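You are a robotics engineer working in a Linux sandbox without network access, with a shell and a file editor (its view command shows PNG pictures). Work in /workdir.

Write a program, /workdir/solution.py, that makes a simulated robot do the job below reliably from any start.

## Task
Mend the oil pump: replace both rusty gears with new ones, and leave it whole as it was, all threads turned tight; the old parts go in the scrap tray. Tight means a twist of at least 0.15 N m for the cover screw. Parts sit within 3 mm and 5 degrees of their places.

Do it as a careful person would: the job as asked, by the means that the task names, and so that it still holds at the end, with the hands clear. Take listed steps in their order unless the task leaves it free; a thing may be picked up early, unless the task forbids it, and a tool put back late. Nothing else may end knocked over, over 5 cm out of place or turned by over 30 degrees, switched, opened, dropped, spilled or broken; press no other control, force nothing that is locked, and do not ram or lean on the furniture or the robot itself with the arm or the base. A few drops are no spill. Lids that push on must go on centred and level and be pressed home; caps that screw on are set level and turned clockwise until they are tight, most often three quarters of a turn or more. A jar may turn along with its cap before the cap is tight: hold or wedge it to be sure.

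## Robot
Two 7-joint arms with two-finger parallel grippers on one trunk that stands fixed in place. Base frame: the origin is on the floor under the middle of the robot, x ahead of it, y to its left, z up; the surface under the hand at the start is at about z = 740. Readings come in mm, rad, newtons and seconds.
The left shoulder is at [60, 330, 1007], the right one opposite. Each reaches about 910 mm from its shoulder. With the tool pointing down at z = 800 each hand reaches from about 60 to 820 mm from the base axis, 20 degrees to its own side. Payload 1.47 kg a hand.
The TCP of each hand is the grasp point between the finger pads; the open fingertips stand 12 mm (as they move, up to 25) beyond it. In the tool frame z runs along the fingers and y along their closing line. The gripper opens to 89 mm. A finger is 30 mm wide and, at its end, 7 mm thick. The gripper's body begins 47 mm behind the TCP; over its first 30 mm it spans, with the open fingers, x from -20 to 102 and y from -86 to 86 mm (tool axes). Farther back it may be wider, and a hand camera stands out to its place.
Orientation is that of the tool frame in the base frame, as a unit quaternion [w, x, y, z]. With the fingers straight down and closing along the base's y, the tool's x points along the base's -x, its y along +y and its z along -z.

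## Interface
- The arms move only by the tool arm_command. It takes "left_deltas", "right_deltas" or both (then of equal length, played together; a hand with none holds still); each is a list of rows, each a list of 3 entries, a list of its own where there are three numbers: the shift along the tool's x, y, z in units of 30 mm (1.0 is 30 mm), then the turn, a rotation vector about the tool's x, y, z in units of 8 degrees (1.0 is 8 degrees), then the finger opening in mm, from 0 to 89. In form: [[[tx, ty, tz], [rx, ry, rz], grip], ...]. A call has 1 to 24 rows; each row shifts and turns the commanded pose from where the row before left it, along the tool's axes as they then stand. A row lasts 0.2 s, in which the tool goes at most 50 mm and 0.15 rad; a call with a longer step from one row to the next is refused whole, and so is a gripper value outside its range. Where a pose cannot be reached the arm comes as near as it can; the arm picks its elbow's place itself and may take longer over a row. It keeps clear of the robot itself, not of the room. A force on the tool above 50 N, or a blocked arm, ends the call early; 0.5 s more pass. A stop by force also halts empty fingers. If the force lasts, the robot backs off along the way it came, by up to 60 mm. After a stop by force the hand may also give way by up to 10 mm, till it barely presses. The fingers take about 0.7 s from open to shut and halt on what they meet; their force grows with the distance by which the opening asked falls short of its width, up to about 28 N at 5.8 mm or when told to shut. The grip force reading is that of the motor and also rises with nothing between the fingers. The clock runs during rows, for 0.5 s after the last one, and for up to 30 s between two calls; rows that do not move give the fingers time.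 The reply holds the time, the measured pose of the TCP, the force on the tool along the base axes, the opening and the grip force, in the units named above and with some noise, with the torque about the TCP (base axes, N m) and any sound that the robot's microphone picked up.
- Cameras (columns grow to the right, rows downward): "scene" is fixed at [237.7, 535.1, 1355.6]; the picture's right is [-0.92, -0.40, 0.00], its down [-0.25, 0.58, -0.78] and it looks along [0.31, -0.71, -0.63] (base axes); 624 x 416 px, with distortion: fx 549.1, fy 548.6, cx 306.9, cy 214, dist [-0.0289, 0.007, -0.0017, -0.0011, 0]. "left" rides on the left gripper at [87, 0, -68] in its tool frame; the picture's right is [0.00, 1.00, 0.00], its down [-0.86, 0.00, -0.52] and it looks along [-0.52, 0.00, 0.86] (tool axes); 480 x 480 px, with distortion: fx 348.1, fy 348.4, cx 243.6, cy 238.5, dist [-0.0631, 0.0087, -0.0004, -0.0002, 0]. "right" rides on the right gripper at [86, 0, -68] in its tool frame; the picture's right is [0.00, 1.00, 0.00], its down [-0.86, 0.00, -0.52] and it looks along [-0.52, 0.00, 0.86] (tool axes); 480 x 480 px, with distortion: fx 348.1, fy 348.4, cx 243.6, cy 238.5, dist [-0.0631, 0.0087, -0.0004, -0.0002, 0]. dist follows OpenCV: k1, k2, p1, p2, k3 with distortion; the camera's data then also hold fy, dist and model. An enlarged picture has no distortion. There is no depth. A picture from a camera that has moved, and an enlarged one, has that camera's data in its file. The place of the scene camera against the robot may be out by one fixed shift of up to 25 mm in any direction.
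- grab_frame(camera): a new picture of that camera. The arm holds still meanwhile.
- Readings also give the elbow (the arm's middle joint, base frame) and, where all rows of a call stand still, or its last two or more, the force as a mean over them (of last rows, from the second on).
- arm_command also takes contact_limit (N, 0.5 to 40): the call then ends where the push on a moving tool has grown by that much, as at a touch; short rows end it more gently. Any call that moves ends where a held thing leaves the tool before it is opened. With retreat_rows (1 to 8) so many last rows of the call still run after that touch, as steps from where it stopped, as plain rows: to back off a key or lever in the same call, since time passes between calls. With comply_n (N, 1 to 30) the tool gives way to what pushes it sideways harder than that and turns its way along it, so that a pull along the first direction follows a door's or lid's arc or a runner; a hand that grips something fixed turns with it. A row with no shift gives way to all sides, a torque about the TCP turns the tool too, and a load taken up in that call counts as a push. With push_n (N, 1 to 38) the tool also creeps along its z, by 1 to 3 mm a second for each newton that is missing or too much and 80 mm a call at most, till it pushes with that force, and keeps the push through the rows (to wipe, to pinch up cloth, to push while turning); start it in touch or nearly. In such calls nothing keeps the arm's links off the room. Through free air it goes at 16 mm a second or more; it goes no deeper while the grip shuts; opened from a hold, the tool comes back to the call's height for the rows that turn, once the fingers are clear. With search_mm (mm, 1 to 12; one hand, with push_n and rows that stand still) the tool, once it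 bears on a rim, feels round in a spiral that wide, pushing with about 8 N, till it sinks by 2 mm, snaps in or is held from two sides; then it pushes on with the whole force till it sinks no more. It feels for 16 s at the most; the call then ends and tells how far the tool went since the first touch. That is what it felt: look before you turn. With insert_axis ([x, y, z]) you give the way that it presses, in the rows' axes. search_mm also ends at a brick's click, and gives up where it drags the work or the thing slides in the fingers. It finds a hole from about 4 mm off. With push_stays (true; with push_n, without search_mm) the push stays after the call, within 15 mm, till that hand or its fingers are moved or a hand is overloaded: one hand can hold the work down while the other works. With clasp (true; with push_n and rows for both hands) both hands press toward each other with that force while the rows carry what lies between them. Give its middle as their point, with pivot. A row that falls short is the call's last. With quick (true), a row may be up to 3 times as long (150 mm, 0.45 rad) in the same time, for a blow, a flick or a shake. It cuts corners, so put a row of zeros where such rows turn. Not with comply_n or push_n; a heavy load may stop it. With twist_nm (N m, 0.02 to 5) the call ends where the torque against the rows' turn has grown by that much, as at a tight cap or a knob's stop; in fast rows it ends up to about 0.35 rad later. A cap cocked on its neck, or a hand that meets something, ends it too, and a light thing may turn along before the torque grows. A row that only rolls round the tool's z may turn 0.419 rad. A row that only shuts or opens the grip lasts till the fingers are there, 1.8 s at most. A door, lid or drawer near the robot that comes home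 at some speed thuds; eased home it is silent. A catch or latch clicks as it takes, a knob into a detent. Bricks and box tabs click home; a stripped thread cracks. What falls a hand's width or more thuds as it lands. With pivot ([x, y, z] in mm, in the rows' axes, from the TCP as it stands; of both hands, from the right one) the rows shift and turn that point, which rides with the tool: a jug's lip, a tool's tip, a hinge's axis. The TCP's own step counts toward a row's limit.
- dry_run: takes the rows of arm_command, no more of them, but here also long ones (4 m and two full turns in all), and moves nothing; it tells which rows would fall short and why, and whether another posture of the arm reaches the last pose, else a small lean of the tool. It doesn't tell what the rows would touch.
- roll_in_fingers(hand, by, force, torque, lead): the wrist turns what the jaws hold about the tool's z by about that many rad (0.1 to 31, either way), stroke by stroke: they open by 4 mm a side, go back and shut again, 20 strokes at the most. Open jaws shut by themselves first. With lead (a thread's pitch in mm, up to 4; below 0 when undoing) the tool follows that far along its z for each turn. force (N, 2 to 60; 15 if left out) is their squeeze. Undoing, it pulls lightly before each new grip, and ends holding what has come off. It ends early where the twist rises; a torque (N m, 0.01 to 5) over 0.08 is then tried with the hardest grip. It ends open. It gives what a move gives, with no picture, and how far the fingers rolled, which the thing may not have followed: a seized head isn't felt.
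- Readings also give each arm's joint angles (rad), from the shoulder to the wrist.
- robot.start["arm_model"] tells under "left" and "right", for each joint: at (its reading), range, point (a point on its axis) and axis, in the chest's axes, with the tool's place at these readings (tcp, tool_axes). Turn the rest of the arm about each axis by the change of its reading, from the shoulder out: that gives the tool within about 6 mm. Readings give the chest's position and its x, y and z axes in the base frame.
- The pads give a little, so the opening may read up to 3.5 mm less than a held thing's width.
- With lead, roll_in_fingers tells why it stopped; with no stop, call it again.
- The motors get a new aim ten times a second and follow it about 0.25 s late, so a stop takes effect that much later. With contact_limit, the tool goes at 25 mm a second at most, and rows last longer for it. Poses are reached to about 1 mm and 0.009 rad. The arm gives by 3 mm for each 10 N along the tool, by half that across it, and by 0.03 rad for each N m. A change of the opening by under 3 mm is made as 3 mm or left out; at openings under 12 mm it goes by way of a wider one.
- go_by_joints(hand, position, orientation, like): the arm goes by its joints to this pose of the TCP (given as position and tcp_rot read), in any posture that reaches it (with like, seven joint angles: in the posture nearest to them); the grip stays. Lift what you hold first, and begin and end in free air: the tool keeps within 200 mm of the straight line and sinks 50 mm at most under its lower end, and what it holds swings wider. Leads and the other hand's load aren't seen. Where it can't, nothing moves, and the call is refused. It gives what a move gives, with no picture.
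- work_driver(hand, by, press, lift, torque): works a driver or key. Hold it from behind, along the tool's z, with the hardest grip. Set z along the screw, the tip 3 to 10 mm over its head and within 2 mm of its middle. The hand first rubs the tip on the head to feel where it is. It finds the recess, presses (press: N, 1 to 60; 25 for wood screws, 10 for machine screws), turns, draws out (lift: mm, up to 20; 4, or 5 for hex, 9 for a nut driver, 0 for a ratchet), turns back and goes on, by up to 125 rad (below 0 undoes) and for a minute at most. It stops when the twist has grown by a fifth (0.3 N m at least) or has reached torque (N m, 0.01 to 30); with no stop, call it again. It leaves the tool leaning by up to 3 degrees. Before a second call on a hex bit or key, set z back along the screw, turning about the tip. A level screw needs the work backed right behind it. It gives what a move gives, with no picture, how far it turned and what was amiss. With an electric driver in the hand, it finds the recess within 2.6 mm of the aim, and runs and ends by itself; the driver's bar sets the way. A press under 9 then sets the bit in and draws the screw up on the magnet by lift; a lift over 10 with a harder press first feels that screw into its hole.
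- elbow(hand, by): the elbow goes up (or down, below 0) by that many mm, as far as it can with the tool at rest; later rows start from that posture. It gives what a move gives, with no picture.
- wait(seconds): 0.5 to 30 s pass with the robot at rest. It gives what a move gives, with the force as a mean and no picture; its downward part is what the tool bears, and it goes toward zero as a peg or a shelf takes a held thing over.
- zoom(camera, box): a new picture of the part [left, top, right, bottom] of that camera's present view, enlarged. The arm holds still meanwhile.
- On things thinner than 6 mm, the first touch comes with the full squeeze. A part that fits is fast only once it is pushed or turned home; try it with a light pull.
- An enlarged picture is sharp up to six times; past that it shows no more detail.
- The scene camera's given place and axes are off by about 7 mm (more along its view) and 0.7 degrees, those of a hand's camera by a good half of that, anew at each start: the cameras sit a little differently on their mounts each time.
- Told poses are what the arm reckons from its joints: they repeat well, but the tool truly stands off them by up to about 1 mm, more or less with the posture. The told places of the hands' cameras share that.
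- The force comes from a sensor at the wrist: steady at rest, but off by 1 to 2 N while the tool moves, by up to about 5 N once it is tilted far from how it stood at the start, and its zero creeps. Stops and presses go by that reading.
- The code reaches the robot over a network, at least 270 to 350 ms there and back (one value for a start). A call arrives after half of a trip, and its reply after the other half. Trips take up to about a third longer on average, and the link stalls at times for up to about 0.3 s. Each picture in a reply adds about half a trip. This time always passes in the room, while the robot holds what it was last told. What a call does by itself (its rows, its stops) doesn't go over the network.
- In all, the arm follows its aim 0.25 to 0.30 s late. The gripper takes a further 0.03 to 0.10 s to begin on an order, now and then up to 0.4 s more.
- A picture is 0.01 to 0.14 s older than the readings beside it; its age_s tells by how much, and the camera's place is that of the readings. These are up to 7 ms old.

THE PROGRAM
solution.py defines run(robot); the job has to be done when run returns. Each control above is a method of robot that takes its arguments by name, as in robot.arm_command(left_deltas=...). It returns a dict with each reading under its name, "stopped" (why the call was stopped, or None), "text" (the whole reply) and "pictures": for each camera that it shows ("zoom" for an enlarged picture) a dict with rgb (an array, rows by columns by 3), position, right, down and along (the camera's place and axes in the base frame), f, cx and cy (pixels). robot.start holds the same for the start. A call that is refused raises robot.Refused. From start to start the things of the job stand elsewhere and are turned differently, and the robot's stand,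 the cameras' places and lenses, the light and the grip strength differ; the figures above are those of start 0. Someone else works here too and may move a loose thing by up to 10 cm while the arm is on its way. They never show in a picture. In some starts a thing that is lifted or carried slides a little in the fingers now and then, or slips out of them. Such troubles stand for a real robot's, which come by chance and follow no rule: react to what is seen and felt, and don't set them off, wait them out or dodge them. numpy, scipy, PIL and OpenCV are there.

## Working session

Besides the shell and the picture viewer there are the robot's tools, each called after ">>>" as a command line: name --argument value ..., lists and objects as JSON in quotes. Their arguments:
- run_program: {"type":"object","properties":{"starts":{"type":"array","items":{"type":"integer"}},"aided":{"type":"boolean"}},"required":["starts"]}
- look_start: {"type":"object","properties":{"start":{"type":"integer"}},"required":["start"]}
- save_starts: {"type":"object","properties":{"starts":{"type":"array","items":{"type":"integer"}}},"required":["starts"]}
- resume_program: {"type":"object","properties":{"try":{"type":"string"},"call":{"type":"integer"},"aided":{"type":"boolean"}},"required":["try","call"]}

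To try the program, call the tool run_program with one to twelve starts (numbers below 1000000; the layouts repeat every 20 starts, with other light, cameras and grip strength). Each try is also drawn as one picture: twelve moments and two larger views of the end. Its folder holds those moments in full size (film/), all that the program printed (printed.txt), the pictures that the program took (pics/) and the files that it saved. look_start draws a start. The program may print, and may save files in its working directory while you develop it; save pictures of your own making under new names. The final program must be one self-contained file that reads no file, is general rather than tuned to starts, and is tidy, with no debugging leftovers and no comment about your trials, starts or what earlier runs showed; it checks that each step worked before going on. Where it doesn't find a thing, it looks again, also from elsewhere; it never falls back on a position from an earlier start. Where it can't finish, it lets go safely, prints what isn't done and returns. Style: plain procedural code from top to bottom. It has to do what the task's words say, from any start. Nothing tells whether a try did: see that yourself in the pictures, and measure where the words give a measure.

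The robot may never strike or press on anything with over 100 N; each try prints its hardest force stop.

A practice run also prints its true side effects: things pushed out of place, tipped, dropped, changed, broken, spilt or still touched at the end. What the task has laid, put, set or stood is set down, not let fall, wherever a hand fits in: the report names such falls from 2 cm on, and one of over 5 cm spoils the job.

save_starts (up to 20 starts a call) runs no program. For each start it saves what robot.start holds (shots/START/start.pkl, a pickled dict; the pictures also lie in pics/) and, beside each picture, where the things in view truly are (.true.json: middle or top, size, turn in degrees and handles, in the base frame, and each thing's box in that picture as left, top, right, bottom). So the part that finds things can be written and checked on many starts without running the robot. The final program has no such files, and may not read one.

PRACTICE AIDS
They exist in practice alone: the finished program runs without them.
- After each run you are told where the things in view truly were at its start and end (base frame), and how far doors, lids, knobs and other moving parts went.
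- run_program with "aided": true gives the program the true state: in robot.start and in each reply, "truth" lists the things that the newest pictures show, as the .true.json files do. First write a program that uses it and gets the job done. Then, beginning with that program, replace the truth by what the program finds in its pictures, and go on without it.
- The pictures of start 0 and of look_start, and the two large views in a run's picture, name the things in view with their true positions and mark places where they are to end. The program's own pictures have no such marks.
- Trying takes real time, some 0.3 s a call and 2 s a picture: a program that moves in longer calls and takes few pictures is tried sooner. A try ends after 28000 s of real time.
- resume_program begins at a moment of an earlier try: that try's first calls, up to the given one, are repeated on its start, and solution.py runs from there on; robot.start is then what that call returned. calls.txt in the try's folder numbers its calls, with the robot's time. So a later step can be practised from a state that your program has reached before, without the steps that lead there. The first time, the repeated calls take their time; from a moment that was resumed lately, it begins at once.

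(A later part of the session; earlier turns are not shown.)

```bash
cd /workdir && cat src/g_job.py; cat dev/wrap.py dev/build.py
```

```text
# ---------------------------------------------------------------- the job

OLD_GEARS = {-1: 'old gear 1', 1: 'old gear 2'}
NEW_GEARS = {-1: 'new gear 1', 1: 'new gear 2'}
SEATS = {'plate': flat_pose(0, 0, HOUSING_TOP, 0), 'cover': flat_pose(0, 0, PLATE_TOP, 0)}
STROKE, TIGHT = 300, 0.3


def begin(robot):
    start = robot.start
    things.clear()
    fitted.clear()
    state.update(robot=robot, reply=start, at_rest=True, hand='left', opening=89, held=None, width=0, astray=set(), searches=0,
                 corrections={hand: np.zeros(6) for hand in HANDS}, overview=[], rises={side: 0 for side in SIDES})
    state['mounts'] = {hand: relative(tool(hand), (start['pictures'][hand]['position'], axes_of(start['pictures'][hand])))
                       for hand in HANDS}
    state['lenses'] = {hand: lens_of(start['pictures'][hand]) for hand in HANDS}
    state['first looks'] = [picture_from(hand, start['pictures'][hand]) for hand in HANDS]


def find_pump():
    pictures = state['first looks']
    if state['tries']:
        use(HANDS[state['tries'] % 2])
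        outward = OUTWARD[state['hand']]
        travel(rolled_pose(state['hand'], np.array([330 + 30 * state['tries'], 40 * state['tries'] * outward, 1090]), 30 * outward), 89)
        pictures = [look()]
    share, pose = discover('pump', pictures)
    if share < 0.33:
        raise Mishap('the pump is not to be seen')
    fitted.update(SEATS)
    fitted.update({name: flat_pose(side * SEAT_SPAN, 0, GEAR_SEAT, 0) for side, name in OLD_GEARS.items()})
    place_pump(pose)
    state['worker'] = max(HANDS, key=lambda hand: arm_state(hand, hand_pose(pose[0], 0))[0])
    state['sockets'] = {side: yaw_of(pose) + 90 for side in SIDES}
    if not state['tries']:
        state.update(hand=state['worker'], opening=89)


def calibrate(worker):
    """Measures how a hand's camera really sits, from views of the pump with the wrist rolled differently."""
    hand = state['worker'] if worker else next(hand for hand in HANDS if hand != state['worker'])
    use(hand)
    state['corrections'][hand] = np.zeros(6)
    middle, pictures = pump_point(0, 50), []
    for back, height, roll, half in ((40, 240, 50, 95), (0, 165, 290, 110), (0, 165, 170, 110), (0, 165, 50, 110)):
        pose = rolled_pose(hand, at_height(middle, TABLE + height + 12 * state['tries']) - [back, 0, 0], roll * OUTWARD[hand])
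        travel(within_reach(hand, pose, 18), 89)
        pictures.append(look(around(middle, half)))
    share, correction, pose = camera_error(PUMP_SHUT, things['pump'], pictures)
    if share < 0.5:
        raise Mishap(f'the views of the pump by the {hand} camera do not agree')
    state['corrections'][hand] = correction
    place_pump(pose)
    view_bench()


def view_bench():
    """Two pictures from high up of the side of the bench that lies before the hand in use."""
    hand = state['hand']
    aside = (130 if hand == 'left' else -200) * (1, 0.3, 1.6)[state['tries'] // 2 % 3]
    for back in (0, 150):
        pose = rolled_pose(hand, at_height(things['pump'][0] + [-back, aside, 0], TABLE + 350), 25 * OUTWARD[hand])
        travel(within_reach(hand, pose, 25), 89)
        state['overview'].append(look())


def find_things():
    if state['tries']:
        use(HANDS[state['tries'] % 2])
        view_bench()
    for name in ('tray', 'gear block', 'key block', 'leaflet'):
        if name not in things:
            share, pose = discover(name, [apart_from(picture, things) for picture in state['overview']])
            if share > 0.42:
                things[name] = at_height(pose[0], TABLE), pose[1]
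    if 'key block' in things and 'key' not in things:
        match_key(showing(state['overview'], things['key block'][0] + 85 * UP))
    needed = ('tray', 'key') + ('gear block', 'leaflet') * (state['tries'] < 2)
    missing = [name for name in needed if name not in things]
    if missing:
        raise Mishap(f"the {' and the '.join(missing)} cannot be seen")


def find_new_gear(name):
    if state['tries']:
        use(HANDS[state['tries'] % 2])
        view_bench()
    pictures = [apart_from(picture, things, 4) for picture in state['overview'][-4:]]
    grid = ground(things['pump'][0] + [-40, -60, 22], 260 + 25 * state['tries'], 2)
    for point in likely_places(pictures, metal_cue, grid, 18, 3):
        if inspect_gear(name, point):
            return
    raise Mishap(f'the {name} is not to be seen')


def stand_new_gear(name):
    stand(name, [state['worker']])


def enter_socket(side, roll):
    """Measures the key and the screw's head from just above and sets the key in; gives the tool's height at a tight screw."""
    fetch('key', [state['worker']])
    top = pump_point(side * SCREW_SPAN, COVER_TOP + HEAD_HEIGHT + state['rises'][side])
    yaw = heading(top - SHOULDERS[state['hand']]) + roll
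    rotation = hand_pose(top, yaw + wrap(state['sockets'][side] - yaw, 60))[1]
    travel((top + 18 * UP - rotation @ state['hold'][0], rotation))
    whole = look(np.vstack([around(top, 35), corners_of(KEY, compose(tool(), state['hold']))]))
    close = look(around(top + 6 * UP, 16))
    measure_hold(whole, close)
    measure_pump(whole)
    home = pump_point(side * SCREW_SPAN, COVER_TOP + HEAD_HEIGHT)
    poses = [flat_pose(*(home + rise * UP), 0) for rise in {state['rises'][side], 0, 4, 8, 12, 16}]
    share, head = max((settle(HEAD, pose, [past_load(close)], (1.5, 1, 0.6, 0.4), (0.6, 0.6, 1, 1)) for pose in poses),
                      key=lambda result: result[0])
    if share < 0.3:
        raise Mishap('the head of the screw is not to be seen')
    press_home((head[0] - SOCKET_DEPTH * UP - rotation @ state['hold'][0], rotation), 2.3, 5, (0, 20, -20))
    return (home - rotation @ state['hold'][0])[2] - SOCKET_DEPTH


def roll_rows(degrees, pace=23.5):
    """Rows that turn the tool anticlockwise, seen from above."""
    count = int(np.ceil(abs(degrees) / pace))
    return [row(rotation=(0, 0, -degrees / count)) for _ in range(count)]


def leave_socket(side, height):
    state['sockets'][side] = yaw_of((None, tool()[1] @ DOWN))
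    play([row((0, 0, -height)), row()])


def next_bite(side, way):
    """Draws the key out after a stroke, turns it back and sets it in again; gives how far the head has risen."""
    seat = tool()[0][2]
    play(roll_rows(-2 * way) + [row((0, 0, -7.5)), row()] + roll_rows(-way * STROKE))
    state['sockets'][side] = yaw_of((None, tool()[1] @ DOWN))
    if not move(raised(tool(), -12), 2.5, contact_limit=4) or tool()[0][2] > seat + 2.5:
        play([row((0, 0, -12))])
        raise Mishap('the key did not go back into the screw')


def undo_screw(side):
    floor = enter_socket(side, 60)
    state['rises'][side] = tool()[0][2] - floor
    start, turned = state['rises'][side], 0
    while turned < (THREAD_LENGTH - start) / PITCH * 360 + 330:
        sweep = 182 + STROKE / 2 - arm_state(state['hand'], tool())[1]
        if play([row((0, 0, -1))] + roll_rows(sweep), twist_nm=1.5):
            leave_socket(side, 12)
            raise Mishap('the screw does not turn')
        turned += sweep
        next_bite(side, 1)
        state['rises'][side] = tool()[0][2] - floor
    leave_socket(side, 15)
    if state['rises'][side] < THREAD_LENGTH - 1.5:
        raise Mishap(f"the screw has come up by only {state['rises'][side]:.1f} mm")


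def twist_felt():
    """The torque with which the screw resists a clockwise turn."""
    call('wait', seconds=0.5)
    return float(reading('wrist_torque')[2]) - state['torque zero']


def tighten_screw(side):
    floor = enter_socket(side, 300)
    state['torque zero'] = 0
    state['torque zero'] = twist_felt()
    start = state['rises'][side] = tool()[0][2] - floor
    for stroke in range(14):
        sweep = 178 - STROKE / 2 - arm_state(state['hand'], tool())[1]
        pace = 23.5 if state['rises'][side] > 2.6 else 9
        play([row((0, 0, 0.8))] + roll_rows(sweep, pace), twist_nm=TIGHT - 0.05)
        twist = twist_felt()
        for _ in range(8):
            if not 0.1 < twist < TIGHT:
                break
            play(roll_rows(-5))
            twist = twist_felt()
        tight = twist >= TIGHT
        for _ in range(12):
            if twist < 0.07:
                break
            play(roll_rows(max(2, 30 * twist), 6))
            twist = twist_felt()
        if tight:
            leave_socket(side, 15)
            if state['rises'][side] > 2.6:
                raise Mishap('the screw binds before it is home')
            return
        next_bite(side, -1)
        state['rises'][side] = tool()[0][2] - floor
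        if stroke == 3 and state['rises'][side] > start - 1.5:
            break
    leave_socket(side, 15)
    raise Mishap('the screw does not go down')


def stow_key():
    fetch('key', [state['worker']])

    def goal():
        return holding_at(flat_pose(*things['key block'][0][:2], TABLE + KEY_DEPTH, state['key yaw']))

    travel(raised(goal(), 50))
    picture = look(np.vstack([corners_of(KEY_BLOCK, things['key block']), corners_of(KEY, compose(tool(), state['hold']))]))
    measure_hold(picture)
    measure_loose('key block', picture)
    press_home(goal(), 7, 4)
    let_go()
    things['key'] = flat_pose(*things['key block'][0][:2], TABLE + KEY_DEPTH, state['key yaw'])


def take_key():
    state['key yaw'] = yaw_of(things['key'])
    fetch('key', [state['worker']])


def lay_aside(name):
    fetch(name, [state['worker']])
    set_down([state['worker']])


def seated_gear(picture, side):
    """The share of edges met, and the pose in the pump's frame, of the gear in one of the seats."""
    poses = [compose(things['pump'], flat_pose(side * SEAT_SPAN, 0, GEAR_SEAT + rise, yaw))
             for yaw in range(0, 36, 4) for rise in (0,)]
    share, pose = match(GEAR_SEATED, poses, [picture], 1, 0.5, (0.5, 0.5, 5, 3))
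    return share, relative(things['pump'], pose)


def note_old_gears():
    """Looks how the old gears mesh, so that the new ones can be set the same way."""
    yaw = yaw_of(things['pump'])
    travel(easiest([state['hand']], [hand_pose(pump_point(0, 130), yaw + half) for half in (0, 180)], 40)[1], 40)
    picture = look(around(pump_point(0, HOUSING_TOP), 55))
    measure_pump(picture)
    share, pose = seated_gear(picture, -1)
    if share < 0.3:
        raise Mishap('the old gears are not to be seen')
    state['mesh'] = yaw_of(pose)


def scrap(name):
    fetch(name, reaching(things['tray'][0]) or HANDS)

    def goal():
        spots = [placed(things['tray'], [x, y, 4]) for x, y in mirrored((25, 18))]
        poses = [standing_at(spot, hand_pose(spot, yaw)[1]) for spot in spots for yaw in range(0, 360, 30)]
        choice = easiest([state['hand']], poses, state['release'], ['tray'])
        if not choice:
            raise Mishap('there is no room in the tray')
        return choice[1]

    planned, tray = goal(), things['tray']
    travel(raised(planned, 45))
    picture = look()
    measure_hold(picture)
    measure_loose('tray', picture)
    spot = placed(things['tray'], at_height(local(tray, compose(planned, state['hold'])[0]), 4))
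    rest_on(standing_at(spot, planned[1]))


def put_in(name, seats, hover):
    """Sets the held part into the pump at the handiest of these seats and checks that it sits."""
    def goal(seat):
        return holding_at(compose(things['pump'], seat))

    roll = arm_state(state['hand'], tool())[1]
    seat = min(seats, key=lambda seat: abs(wrap(yaw_of(goal(seat)) - yaw_of(things['pump']), 180))
               + abs(arm_state(state['hand'], goal(seat))[1] - roll) / 100)
    travel(raised(goal(seat), hover))
    picture = look(around(pump_point(0, HOUSING_TOP + 15), 62))
    measure_hold(picture)
    measure_pump(picture)
    press_home(goal(seat), 5.5, 8)
    let_go()
    fitted[name] = seat
    move(raised(tool(), 45), 20)
    picture = look(around(pump_point(0, HOUSING_TOP + 10), 58))
    measure_pump(picture)
    body = GEAR_SEATED if kind_of(name) == 'gear' else BODIES[name]
    share, pose = settle(body, things[name], [picture], (4, 2.5, 1.5, 0.8, 0.5), (0.7, 0.7, 5, 3, 1, 1))
    fitted[name] = relative(things['pump'], pose)
    if share < 0.3 or length(pose[0] - things[name][0]) > 2.5 or tilt_of(pose) > 4:
        raise Mishap(f'the {name} does not sit as it should')


def fit_gear(side):
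    fetch(NEW_GEARS[side], reaching(pump_point(side * SEAT_SPAN, 0)))
    phase = state['mesh'] if side < 0 else 18 - yaw_of(fitted[NEW_GEARS[-1]])
    put_in(NEW_GEARS[side], [flat_pose(side * SEAT_SPAN, 0, GEAR_SEAT, phase + 36 * tooth) for tooth in range(10)], 42)


def fit_lid(name):
    fetch(name, [state['worker']])
    put_in(name, [SEATS[name]], 30)


def attempt(step, *arguments):
    """Runs a step until it has worked; before each try it finds whatever has gone astray."""
    state['failed'] = []
    for tries in range(7):
        state['tries'] = tries
        try:
            for name in sorted(state['astray']):
                seek(name)
            step(*arguments)
            return True
        except (Mishap, state['robot'].Refused) as mishap:
            print(f'Setback: {mishap}.')
    return False


def clear_hands():
    if state['held'] == 'key':
        stow_key()
    elif state['held']:
        set_down([state['hand']])
    park()


def run(robot):
    begin(robot)
    steps = [('find the pump', find_pump),
             ("check the helping hand's camera", calibrate, False),
             ("check the working hand's camera", calibrate, True),
             ('find the tray and the key', find_things)]
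    for name in NEW_GEARS.values():
        steps += [(f'find {name}', find_new_gear, name)]
    for name in NEW_GEARS.values():
        steps += [(f'stand {name} upright', stand_new_gear, name)]
    steps += [('take the key', take_key),
              ('undo the first screw', undo_screw, -1),
              ('undo the second screw', undo_screw, 1),
              ('put the key back', stow_key),
              ('take the cover off', lay_aside, 'cover'),
              ('take the wear plate off', lay_aside, 'plate'),
              ('look at the old gears', note_old_gears),
              ('put the first old gear in the tray', scrap, OLD_GEARS[-1]),
              ('put the second old gear in the tray', scrap, OLD_GEARS[1]),
              ('fit the first new gear', fit_gear, -1),
              ('fit the second new gear', fit_gear, 1),
              ('fit the wear plate', fit_lid, 'plate'),
              ('fit the cover', fit_lid, 'cover'),
              ('take the key again', take_key),
              ('tighten the first screw', tighten_screw, -1),
              ('tighten the second screw', tighten_screw, 1),
              ('put the key away', stow_key)]
    while steps and attempt(*steps[0][1:]):
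        steps.pop(0)
    state['astray'].clear()
    attempt(clear_hands)
    print('Not done: ' + '; '.join(step[0] for step in steps) + '.' if steps else 'The pump is mended.')


# ================================================================ DEV WRAPPER (not part of the final program)
import pickle as _pk, time as _tm, os as _os, traceback as _tb, base64 as _b64, zlib as _zl
np.set_printoptions(suppress=True, linewidth=220, precision=1)
_D = dict(n=0, pics=0, step=0, t0=_tm.time(), truth=None)
RESUME = None
STOP_AFTER = None
#CONFIG


def _log(*a):
    print('%6.1f #%d' % (state['reply']['time_s'], _D['n']), *a, flush=True)


def _ps(p):
    return '%s yaw %.1f tilt %.1f' % (np.round(p[0], 1).tolist(), yaw_of(p), tilt_of(p))


def _tr(names):
    return [(t['name'], t['centre'], t['yaw'], t['tilt']) for t in _D['truth'] or [] if 'centre' in t and any(n in t['name'] for n in names)]


_call = call
def call(control, **a):
    r = _call(control, **a)
    _D['n'] += 1
    if r.get('truth'): _D['truth'] = r['truth']
    if control in ('arm_command', 'wait'):
        h = state['hand']; rows = a.get(h + '_deltas', [])
        lim = {k: v for k, v in a.items() if not k.endswith('deltas')}
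        extra = [l for l in r['text'].split('\n') if not l.startswith(('left', 'right', 'chest', 'time_s', 'stopped'))]
        with open('moves.txt', 'a') as f:
            f.write('%6.1f #%d %s %s rows %d %s p %s roll %.1f lean %.1f F %s T %s w %.1f gf %.0f | %s | %s\n' % (
                r['time_s'], _D['n'], h, control[:4], len(rows), lim or '', r[h + '_position'], arm_state(h, tool())[1], 180 - tilt_of(tool()),
                r[h + '_ft_force'], r[h + '_wrist_torque'], r[h + '_width'], r[h + '_gripper_force'], (r['stopped'] or '')[:110], ' '.join(extra)[:200]))
        if any('sound' in l or 'heard' in l for l in extra): _log('   SOUND', ' '.join(extra)[:200])
        if r['stopped'] and 'as much as was asked' not in r['stopped']: _log('   STOP', r['stopped'][:200])
    return r


def _overlay(p, items):
    im = (p['image'] * 160 * (0.6 + 0.4 * p['open'][..., None])).clip(0, 255).astype(np.uint8)
    im = cv2.resize(im, None, fx=1.5, fy=1.5, interpolation=cv2.INTER_CUBIC)
    for body, pose in items:
        i = seen_edges(body, pose, p['camera'][0])
        a, b = [(to_pixels(p, placed(pose, body['points'][i] + s * body['steps'][i])) + 0.5) * 1.5 - 0.5 for s in (-0.2, 0.2)]
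        for q, r in zip(a, b): cv2.line(im, tuple(int(x) for x in q * 16), tuple(int(x) for x in r * 16), (0, 255, 0), 1, cv2.LINE_AA, 4)
    return im[..., ::-1]


def _dump(tag, body, pose, pictures, share):
    for p in pictures[-2:]:
        cv2.imwrite('f%03d_%s_%02d.jpg' % (p.get('id', 0), tag.replace(' ', ''), share * 100), _overlay(p, [(body, pose)]))


_look = look
def look(points=None):
    p = _look(points)
    _D['pics'] += 1; p['id'] = _D['pics']
    _pk.dump(dict(p, image=(p['image'] * 160).round().astype(np.uint8), open=p['open'].astype(np.uint8), truth=_D['truth'], things=dict(things), fitted=dict(fitted),
                  held=state['held'], hold=state.get('hold')), open('p%03d.pkl' % p['id'], 'wb'))
    return p


def _name(body):
    return next((k for k, v in globals().items() if v is body), '?')


_fit = fit
def fit(body, arrange, spreads, reaches, numbers=None):
    n, s = _fit(body, arrange, spreads, reaches, numbers)
    _D.setdefault('fits', []).append((s, body, *arrange(n), n))
    return n, s


def _spy(name, truths=()):
    f = globals()[name]
    def g(*a, **k):
        outer = _D.get('fits', []); _D['fits'] = []; t = _tm.time()
        try:
            return f(*a, **k)
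        finally:
            fits = _D['fits']; _D['fits'] = outer
            if fits:
                s, body, pose, pics, n = max(fits, key=lambda x: x[0]) if name != 'camera_error' else fits[-1]
                _log('  ', name, a[0] if isinstance(a[0], str) else '', _name(body), 'pic', [p.get('id') for p in pics], 'share %.2f' % s, _ps(pose), 'n', np.round(n, 2).tolist() if name in ('measure_hold', 'camera_error') else '',
                     [(round(tilt_of(x[2])), round(float(x[0]), 2)) for x in fits] if name == 'match_gear' else '', '%.1fs' % (_tm.time() - t))
                if _D['truth']:
                    near = sorted(_tr(['']), key=lambda t: length(np.array(t[1]) - pose[0]))[:2]
                    _log('        truth', near)
                _dump(_name(body), body, pose, pics, s)
    globals()[name] = g


for _n in ('measure_pump', 'measure_hold', 'measure_loose', 'match_gear', 'match_key', 'discover', 'camera_error', 'seated_gear', 'seek', 'enter_socket', 'put_in'):
    _spy(_n)


def _trace(name, show):
    f = globals()[name]
    def g(*a, **k):
        r = f(*a, **k)
        _log('  ', name, show(r, *a))
        return r
    globals()[name] = g


_trace('take', lambda r, name, c: '%s by %s opening %d w %.1f lean %.0f hold %s' % (name, c[0], c[2], state['width'], 180 - tilt_of(c[1]), np.round(state['hold'][0], 1)))
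_trace('rest_on', lambda r, goal: 'at %s dz %.1f lean %.0f' % (np.round(goal[0]), tool()[0][2] - goal[0][2], 180 - tilt_of(goal)))
_trace('next_bite', lambda r, *a: 'z %.1f F %s' % (tool()[0][2], reading('ft_force')))
_trace('twist_felt', lambda r: '%.2f roll %.1f w %.1f' % (r, arm_state(state['hand'], tool())[1], reading('width')))
_press_home = press_home
def press_home(goal, *a):
    n = _D['n']
    try: _press_home(goal, *a)
    finally: _log('   press_home', state['held'], 'calls', _D['n'] - n, 'off', np.round(tool()[0] - goal[0], 1), 'lean %.1f' % (180 - tilt_of(goal)), 'F', reading('ft_force'))


def _save(tag):
    keep = {k: v for k, v in state.items() if k not in ('robot', 'first looks', 'reply') and (k != 'overview' or _D['step'] < 6)}
    _pk.dump((keep, dict(things), dict(fitted), {k: _D[k] for k in ('n', 'pics', 'step')}), open('ck_%s.pkl' % tag, 'wb'))


class _Halt(BaseException): pass


_attempt = attempt
def attempt(step, *a):
    if RESUME and _D['step'] < _D['from']:
        _D['step'] += 1
        return True
    if STOP_AFTER is not None and _D['step'] > STOP_AFTER: raise _Halt()
    _save('%02d' % _D['step'])
    _log('== step', _D['step'], step.__name__, a, 'real %.0f' % (_tm.time() - _D['t0']))
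    ok = _attempt(step, *a)
    if not ok and HALT_ON_FAIL: raise _Halt()
    _D['step'] += 1
    return ok


_begin = begin
def begin(robot):
    if not RESUME: return _begin(robot)
    keep, th, ft, d = _pk.loads(_zl.decompress(_b64.b64decode(RESUME)))
    state.update(keep, robot=robot, reply=robot.start); things.update(th); fitted.update(ft)
    _D.update(n=d['n'], pics=d['pics'] + 100); _D['from'] = d['step']
    call('wait', seconds=0.5)
    #PATCH


_run = run
def run(robot):
    try:
        _run(robot)
    except _Halt:
        print('HALT')
    except Exception:
        print(_tb.format_exc())
    _save('end')
    _log('END real %.0f' % (_tm.time() - _D['t0']))
"""build.py final | dev [resume=path/ck.pkl] [stop=N] [halt=0] [patch=code]"""
import sys, glob, base64, zlib
src = ''.join(open(f).read() for f in sorted(glob.glob('/workdir/src/*.py')))
if sys.argv[1] == 'dev':
    o = dict(a.split('=', 1) for a in sys.argv[2:])
    cfg = 'HALT_ON_FAIL = %s\n' % o.get('halt', '1')
    if 'resume' in o: cfg += 'RESUME = %r\n' % base64.b64encode(zlib.compress(open(o['resume'], 'rb').read())).decode()
    if 'stop' in o: cfg += 'STOP_AFTER = %s\n' % o['stop']
    src += open('/workdir/dev/wrap.py').read().replace('#CONFIG', cfg).replace('#PATCH', o.get('patch', ''))
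open('/workdir/solution.py', 'w').write(src)
compile(src, 'solution.py', 'exec'); print(len(src.split('\n')), 'lines')
```

```bash
cd /workdir && for s in 1 12; do echo "=== $s"; sed -n '/step 8/,$p' runs/017_start$s/printed.txt | cut -c1-200 | head -130; done
```

```text
=== 1
 222.2 #106 == step 8 take_key () real 371
 235.2 #110    measure_loose key KEY pic [30] share 0.90 [453.2, -97.6, 745.6] yaw -96.1 tilt 0.0 n   0.0s
 235.2 #110         truth [('key block', [452.0, -98.0, 760.0], -96.0, 0), ('hex key', [452.0, -98.0, 788.0], -96.0, 0)]
 242.4 #113    take key by left opening 40 w 15.6 lean 0 hold [ 0.7 -0.  69. ]
 242.4 #113 == step 9 undo_screw (-1,) real 398
 247.5 #117    measure_hold  KEY pic [31, 32] share 0.86 [603.3, 124.8, 844.3] yaw -119.9 tilt 0.6 n [-0.95, -0.69, 0.08, 0.33, -0.67, 0.12]  0.1s
 247.5 #117         truth [('cover screw', [600.0, 124.0, 806.0], -90.0, 0), ('hex key', [602.0, 124.0, 887.0], -120.0, 1)]
 247.5 #117    measure_pump  PUMP_COVERED pic [31] share 0.79 [601.1, 80.6, 739.7] yaw -90.1 tilt 0.0 n   0.1s
 247.5 #117         truth [('wear plate', [600.0, 80.0, 799.0], -90.0, 0), ('pump cover', [600.0, 80.0, 817.0], -90.0, 0)]
 254.2 #120    press_home key calls 3 off [ 0.  -0.3  1.4] lean 0.0 F [0.3 0.2 0.6]
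 254.2 #120    enter_socket  HEAD pic [32] share 0.82 [600.3, 124.0, 829.0] yaw 0.0 tilt 0.0 n   23.6s
 254.2 #120         truth [('cover screw', [600.0, 124.0, 806.0], -90.0, 0), ('hex key', [599.0, 123.0, 868.0], -120.0, 0)]
 264.0 #123    next_bite z 894.7 F [0.1 0.1 0.7]
 273.9 #126    next_bite z 894.7 F [0.2 0.4 0.7]
 283.4 #129    next_bite z 897.3 F [0.3 0.  0.7]
 293.4 #132    next_bite z 897.3 F [0.3 0.1 0.6]
 303.3 #135    next_bite z 897.4 F [0.4 0.1 0.3]
 304.6 #136 == step 10 undo_screw (1,) real 526
 309.0 #140    measure_hold  KEY pic [33, 34] share 0.79 [600.9, 36.9, 841.3] yaw -120.1 tilt 0.4 n [-0.11, 0.58, 2.8, -0.47, -0.07, 0.11]  0.1s
 309.0 #140         truth [('cover screw', [600.0, 36.0, 806.0], -90.0, 0), ('hex key', [600.0, 36.0, 884.0], -120.0, 0)]
 309.0 #140    measure_pump  PUMP_COVERED pic [33] share 0.71 [601.0, 80.9, 739.5] yaw -90.0 tilt 0.0 n   0.1s
 309.0 #140         truth [('wear plate', [600.0, 80.0, 799.0], -90.0, 0), ('pump cover', [600.0, 80.0, 817.0], -90.0, 0)]
 315.6 #143    press_home key calls 3 off [ 0.5  0.5 -1.1] lean 0.0 F [-1.   1.1  4.9]
 315.6 #143    enter_socket  HEAD pic [34] share 0.75 [600.7, 36.1, 826.6] yaw -0.0 tilt 0.0 n   18.4s
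 315.6 #143         truth [('cover screw', [600.0, 36.0, 806.0], -90.0, 0), ('hex key', [600.0, 36.0, 863.0], -120.0, 0)]
Setback: the key did not go back into the screw.
 328.9 #151    measure_hold  KEY pic [35, 36] share 0.82 [601.2, 36.9, 844.1] yaw -178.2 tilt 0.3 n [-0.05, 0.09, -0.11, -0.03, 0.46, -0.13]  0.1s
 328.9 #151         truth [('cover screw', [600.0, 35.0, 807.0], 148.0, 0), ('hex key', [600.0, 36.0, 887.0], -178.0, 1)]
 328.9 #151    measure_pump  PUMP_COVERED pic [35] share 0.75 [601.1, 80.7, 739.6] yaw -90.1 tilt 0.0 n   0.0s
 328.9 #151         truth [('wear plate', [600.0, 80.0, 799.0], -90.0, 0), ('pump cover', [600.0, 80.0, 817.0], -90.0, 0)]
 335.7 #154    press_home key calls 3 off [1.3 0.2 0.4] lean 0.0 F [ 2.7  0.4 -1.5]
 335.7 #154    enter_socket  HEAD pic [36] share 0.83 [599.8, 36.2, 829.3] yaw 0.0 tilt 0.0 n   19.6s
 335.7 #154         truth [('cover screw', [600.0, 36.0, 807.0], 148.0, 0), ('hex key', [600.0, 36.0, 868.0], -178.0, 1)]
 345.6 #157    next_bite z 898.1 F [ 0.2 -0.1  0.6]
 355.7 #160    next_bite z 898.1 F [0.1 0.1 0.5]
 365.5 #163    next_bite z 898.1 F [0.5 0.  0.7]
 375.1 #166    next_bite z 901.2 F [ 0.1 -0.2  0.6]
 385.1 #169    next_bite z 901.3 F [0.1 0.  0.4]
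 395.1 #172    next_bite z 901.1 F [0.3 0.2 0.5]
 396.4 #173 == step 11 stow_key () real 708
 401.9 #176    measure_hold  KEY pic [37] share 0.84 [451.8, -96.8, 792.7] yaw -96.7 tilt 0.5 n [0.24, -0.11, 3.22, 0.01, 0.24, 0.11]  0.0s
 401.9 #176         truth [('key block', [452.0, -98.0, 760.0], -96.0, 0), ('hex key', [451.0, -97.0, 835.0], -97.0, 1)]
 401.9 #176    measure_loose key block KEY_BLOCK pic [37] share 0.80 [453.6, -97.1, 739.2] yaw -96.1 tilt 0.0 n   0.0s
 401.9 #176         truth [('key block', [452.0, -98.0, 760.0], -96.0, 0), ('hex key', [451.0, -97.0, 835.0], -97.0, 1)]
 410.8 #179    press_home key calls 3 off [ 0.4  0.1 -0.3] lean 0.2 F [0.3 0.2 0.3]
 412.1 #180 == step 12 lay_aside ('cover',) real 736
 416.7 #183    measure_pump  PUMP_COVERED pic [38] share 0.72 [601.0, 80.9, 739.9] yaw -90.0 tilt 0.0 n   0.1s
 416.7 #183         truth [('wear plate', [600.0, 80.0, 799.0], -90.0, 0), ('pump cover', [600.0, 80.0, 817.0], -90.0, 0)]
Setback: could not take the cover: it did not come up.
 429.3 #192    measure_pump  PUMP_COVERED pic [39] share 0.72 [601.1, 80.5, 739.9] yaw -90.0 tilt 0.0 n   0.1s
 429.3 #192         truth [('wear plate', [600.0, 80.0, 799.0], -90.0, 0), ('pump cover', [600.0, 80.0, 817.0], -90.0, 0)]
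Setback: could not take the cover: it did not come up.
 442.3 #201    measure_pump  PUMP_COVERED pic [40] share 0.72 [601.0, 80.9, 739.9] yaw -90.0 tilt 0.0 n   0.0s
 442.3 #201         truth [('wear plate', [600.0, 80.0, 799.0], -90.0, 0), ('pump cover', [600.0, 80.0, 817.0], -90.0, 0)]
Setback: could not take the cover: it did not come up.
 455.2 #210    measure_pump  PUMP_COVERED pic [41] share 0.74 [601.0, 80.8, 739.9] yaw -90.0 tilt 0.0 n   0.0s
 455.2 #210         truth [('wear plate', [600.0, 80.0, 799.0], -90.0, 0), ('pump cover', [600.0, 80.0, 817.0], -90.0, 0)]
Setback: could not take the cover: it did not come up.
 468.3 #219    measure_pump  PUMP_COVERED pic [42] share 0.73 [601.1, 80.7, 739.9] yaw -90.0 tilt 0.0 n   0.0s
 468.3 #219         truth [('wear plate', [600.0, 80.0, 799.0], -90.0, 0), ('pump cover', [600.0, 80.0, 817.0], -90.0, 0)]
Setback: could not take the cover: it did not come up.
 480.8 #228    measure_pump  PUMP_COVERED pic [43] share 0.73 [601.1, 80.5, 739.8] yaw -90.0 tilt 0.0 n   0.1s
 480.8 #228         truth [('wear plate', [600.0, 80.0, 799.0], -90.0, 0), ('pump cover', [600.0, 80.0, 817.0], -90.0, 0)]
Setback: could not take the cover: it did not come up.
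 493.7 #237    measure_pump  PUMP_COVERED pic [44] share 0.72 [600.9, 81.0, 739.9] yaw -90.0 tilt 0.0 n   0.1s
 493.7 #237         truth [('wear plate', [600.0, 80.0, 799.0], -90.0, 0), ('pump cover', [600.0, 80.0, 817.0], -90.0, 0)]
Setback: could not take the cover: it did not come up.
HALT
 504.0 #243 END real 1033
=== 12
 106.1 #53 == step 8 take_key () real 182
 113.2 #56    measure_loose key KEY pic [17] share 0.71 [352.3, -40.2, 745.6] yaw -128.2 tilt 0.0 n   0.0s
 113.2 #56         truth [('key block', [353.0, -40.0, 760.0], -128.0, 0), ('hex key', [353.0, -40.0, 788.0], -128.0, 0)]
 122.7 #61    take key by left opening 40 w 15.6 lean 0 hold [-0.   0.  68.7]
 122.7 #61 == step 9 undo_screw (-1,) real 208
 127.6 #65    measure_hold  KEY pic [18, 19] share 0.81 [499.1, 125.0, 845.4] yaw -119.5 tilt 0.5 n [0.71, 0.79, -0.29, -0.7, -0.04, 0.01]  0.1s
 127.6 #65         truth [('cover screw', [500.0, 124.0, 806.0], -90.0, 0), ('hex key', [500.0, 126.0, 887.0], -119.0, 0)]
 127.6 #65    measure_pump  PUMP_COVERED pic [18] share 0.78 [499.5, 80.1, 740.1] yaw -90.0 tilt 0.0 n   0.1s
 127.6 #65         truth [('wear plate', [500.0, 80.0, 799.0], -90.0, 0), ('pump cover', [500.0, 80.0, 817.0], -90.0, 0)]
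 134.4 #68    press_home key calls 3 off [ 0.2  1.  -1.6] lean 0.0 F [0.6 0.2 0.1]
 134.4 #68    enter_socket  HEAD pic [19] share 0.81 [498.7, 123.6, 829.1] yaw 0.0 tilt 0.0 n   24.5s
 134.4 #68         truth [('cover screw', [500.0, 124.0, 806.0], -90.0, 0), ('hex key', [500.0, 125.0, 865.0], -119.0, 1)]
 143.5 #71    next_bite z 893.6 F [ 0.4  0.2 -0.7]
Setback: the key did not go back into the screw.
 157.8 #79    measure_hold  KEY pic [20, 21] share 0.72 [501.6, 123.4, 848.5] yaw -174.7 tilt 0.3 n [-1.6, -0.55, 0.51, 0.42, -0.64, 0.01]  0.1s
 157.8 #79         truth [('cover screw', [500.0, 125.0, 807.0], 152.0, 0), ('hex key', [502.0, 123.0, 891.0], -175.0, 0)]
 157.8 #79    measure_pump  PUMP_COVERED pic [20] share 0.77 [499.6, 80.5, 739.9] yaw -90.0 tilt 0.0 n   0.0s
 157.8 #79         truth [('wear plate', [500.0, 80.0, 799.0], -90.0, 0), ('pump cover', [500.0, 80.0, 817.0], -90.0, 0)]
 164.8 #82    press_home key calls 3 off [-0.2 -0.3  1.7] lean 0.0 F [ 0.6  0.  -0.3]
 164.8 #82    enter_socket  HEAD pic [21] share 0.81 [498.4, 124.9, 829.5] yaw -0.0 tilt 0.0 n   22.6s
 164.8 #82         truth [('cover screw', [500.0, 124.0, 807.0], 152.0, 0), ('hex key', [499.0, 124.0, 869.0], -175.0, 0)]
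Setback: the key did not go back into the screw.
 180.0 #90    measure_hold  KEY pic [22, 23] share 0.83 [501.0, 124.2, 849.7] yaw -115.5 tilt 0.5 n [-0.05, -0.14, 0.03, 0.12, -0.01, 0.03]  0.1s
 180.0 #90         truth [('hex key', [501.0, 123.0, 892.0], -115.0, 0), ('cover screw', [500.0, 124.0, 807.0], 152.0, 0)]
 180.0 #90    measure_pump  PUMP_COVERED pic [22] share 0.77 [499.7, 80.4, 740.0] yaw -89.9 tilt 0.0 n   0.1s
 180.0 #90         truth [('wear plate', [500.0, 80.0, 799.0], -90.0, 0), ('pump cover', [500.0, 80.0, 817.0], -90.0, 0)]
 187.1 #93    press_home key calls 3 off [0.2 0.2 1.9] lean 0.0 F [0.5 0.1 0.4]
 187.1 #93    enter_socket  HEAD pic [23] share 0.80 [498.9, 124.0, 829.4] yaw 0.0 tilt 0.0 n   24.3s
 187.1 #93         truth [('cover screw', [500.0, 125.0, 807.0], 152.0, 0), ('hex key', [500.0, 123.0, 869.0], -115.0, 1)]
 196.4 #96    next_bite z 895.3 F [0.  0.  0.5]
 206.2 #99    next_bite z 895.3 F [ 0.6 -0.1  0.1]
 215.9 #102    next_bite z 895.4 F [0.4 0.  0.8]
 225.6 #105    next_bite z 895.2 F [0.4 0.1 0.5]
Setback: the screw has come up by only 5.1 mm.
 231.5 #110    measure_hold  KEY pic [24, 25] share 0.82 [500.1, 124.6, 849.4] yaw -115.2 tilt 0.6 n [-0.07, 0.02, 0.02, -0.02, -0.04, 0.02]  0.1s
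 231.5 #110         truth [('cover screw', [500.0, 125.0, 807.0], 152.0, 0), ('hex key', [500.0, 124.0, 892.0], -115.0, 0)]
 231.5 #110    measure_pump  PUMP_COVERED pic [24] share 0.76 [499.7, 80.2, 739.9] yaw -90.0 tilt 0.0 n   0.1s
 231.5 #110         truth [('wear plate', [500.0, 80.0, 799.0], -90.0, 0), ('pump cover', [500.0, 80.0, 817.0], -90.0, 0)]
 238.6 #113    press_home key calls 3 off [-0.  -0.5  1.8] lean 0.0 F [0.4 0.  0.4]
 238.6 #113    enter_socket  HEAD pic [25] share 0.80 [499.0, 123.8, 829.3] yaw 0.0 tilt 0.0 n   22.3s
 238.6 #113         truth [('cover screw', [500.0, 125.0, 807.0], 152.0, 0), ('hex key', [500.0, 122.0, 869.0], -115.0, 0)]
 248.0 #116    next_bite z 895.3 F [0.2 0.2 0.4]
 257.8 #119    next_bite z 895.3 F [0.3 0.3 0.3]
 267.6 #122    next_bite z 895.1 F [ 0.1 -0.1  0.8]
 277.2 #125    next_bite z 895.5 F [ 0.2 -0.4  0.1]
 287.0 #128    next_bite z 895.3 F [ 0.7 -0.3  0.4]
Setback: the screw has come up by only 5.2 mm.
 292.9 #133    measure_hold  KEY pic [26, 27] share 0.83 [500.3, 124.4, 849.5] yaw -115.4 tilt 0.6 n [0.0, 0.04, 0.01, -0.04, 0.01, 0.0]  0.1s
 292.9 #133         truth [('hex key', [501.0, 124.0, 892.0], -115.0, 0), ('cover screw', [500.0, 125.0, 807.0], 152.0, 0)]
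 292.9 #133    measure_pump  PUMP_COVERED pic [26] share 0.76 [499.4, 80.4, 739.9] yaw -90.0 tilt 0.0 n   0.0s
 292.9 #133         truth [('wear plate', [500.0, 80.0, 799.0], -90.0, 0), ('pump cover', [500.0, 80.0, 817.0], -90.0, 0)]
 299.8 #136    press_home key calls 3 off [ 0.7 -0.2  1.9] lean 0.0 F [ 0.5  0.1 -0.1]
 299.8 #136    enter_socket  HEAD pic [27] share 0.80 [498.7, 124.0, 829.3] yaw -0.0 tilt 0.0 n   19.2s
 299.8 #136         truth [('cover screw', [500.0, 125.0, 807.0], 152.0, 0), ('hex key', [500.0, 123.0, 869.0], -115.0, 0)]
 309.2 #139    next_bite z 895.2 F [0.3 0.5 0.1]
 319.0 #142    next_bite z 895.3 F [ 0.3 -0.2  0.1]
 328.9 #145    next_bite z 895.4 F [-0.1 -0.1  0.2]
 338.7 #148    next_bite z 895.3 F [ 0.4 -0.2  0.2]
Setback: the screw has come up by only 5.2 mm.
 344.6 #153    measure_hold  KEY pic [28, 29] share 0.80 [499.3, 125.3, 849.0] yaw -115.8 tilt 0.4 n [-0.11, -0.01, 0.04, 0.01, -0.03, 0.0]  0.1s
 344.6 #153         truth [('cover screw', [500.0, 125.0, 807.0], 152.0, 0), ('hex key', [500.0, 125.0, 892.0], -116.0, 0)]
 344.6 #153    measure_pump  PUMP_COVERED pic [28] share 0.77 [499.3, 80.4, 739.8] yaw -90.0 tilt 0.0 n   0.1s
 344.6 #153         truth [('wear plate', [500.0, 80.0, 799.0], -90.0, 0), ('pump cover', [500.0, 80.0, 817.0], -90.0, 0)]
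 351.6 #156    press_home key calls 3 off [ 0.4 -0.6  1.9] lean 0.0 F [ 0.8 -0.1 -0.1]
 351.6 #156    enter_socket  HEAD pic [29] share 0.80 [498.6, 123.9, 829.3] yaw 0.0 tilt 0.0 n   20.1s
 351.6 #156         truth [('cover screw', [500.0, 125.0, 807.0], 152.0, 0), ('hex key', [500.0, 122.0, 869.0], -116.0, 0)]
 361.0 #159    next_bite z 895.3 F [0.1 0.2 0.2]
 370.9 #162    next_bite z 895.4 F [ 0.  -0.2  0.4]
 380.6 #165    next_bite z 895.6 F [0.1 0.3 0.3]
 390.3 #168    next_bite z 895.5 F [ 0.1 -0.3  0.4]
Setback: the screw has come up by only 5.4 mm.
 396.2 #173    measure_hold  KEY pic [30, 31] share 0.82 [499.7, 124.1, 850.0] yaw -115.7 tilt 0.5 n [0.02, -0.0, -0.01, -0.0, 0.0, -0.0]  0.1s
 396.2 #173         truth [('cover screw', [500.0, 125.0, 807.0], 152.0, 0), ('hex key', [500.0, 123.0, 893.0], -116.0, 0)]
 396.2 #173    measure_pump  PUMP_COVERED pic [30] share 0.77 [499.6, 80.3, 739.9] yaw -90.0 tilt 0.0 n   0.1s
 396.2 #173         truth [('wear plate', [500.0, 80.0, 799.0], -90.0, 0), ('pump cover', [500.0, 80.0, 817.0], -90.0, 0)]
 403.5 #176    press_home key calls 3 off [ 0.  -0.3  1.8] lean 0.0 F [0.5 0.4 0.4]
 403.5 #176    enter_socket  HEAD pic [31] share 0.80 [498.9, 123.8, 829.3] yaw 0.0 tilt 0.0 n   25.8s
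 403.5 #176         truth [('cover screw', [500.0, 125.0, 807.0], 152.0, 0), ('hex key', [499.0, 123.0, 869.0], -115.0, 0)]
 412.9 #179    next_bite z 895.4 F [ 0.  -0.1  0.4]
 422.7 #182    next_bite z 895.4 F [-0.1  0.1  0.5]
 432.4 #185    next_bite z 895.4 F [0.1 0.1 0. ]
 442.2 #188    next_bite z 895.1 F [ 0.4 -0.1 -0.2]
Setback: the screw has come up by only 5.0 mm.
HALT
 443.5 #189 END real 877
```

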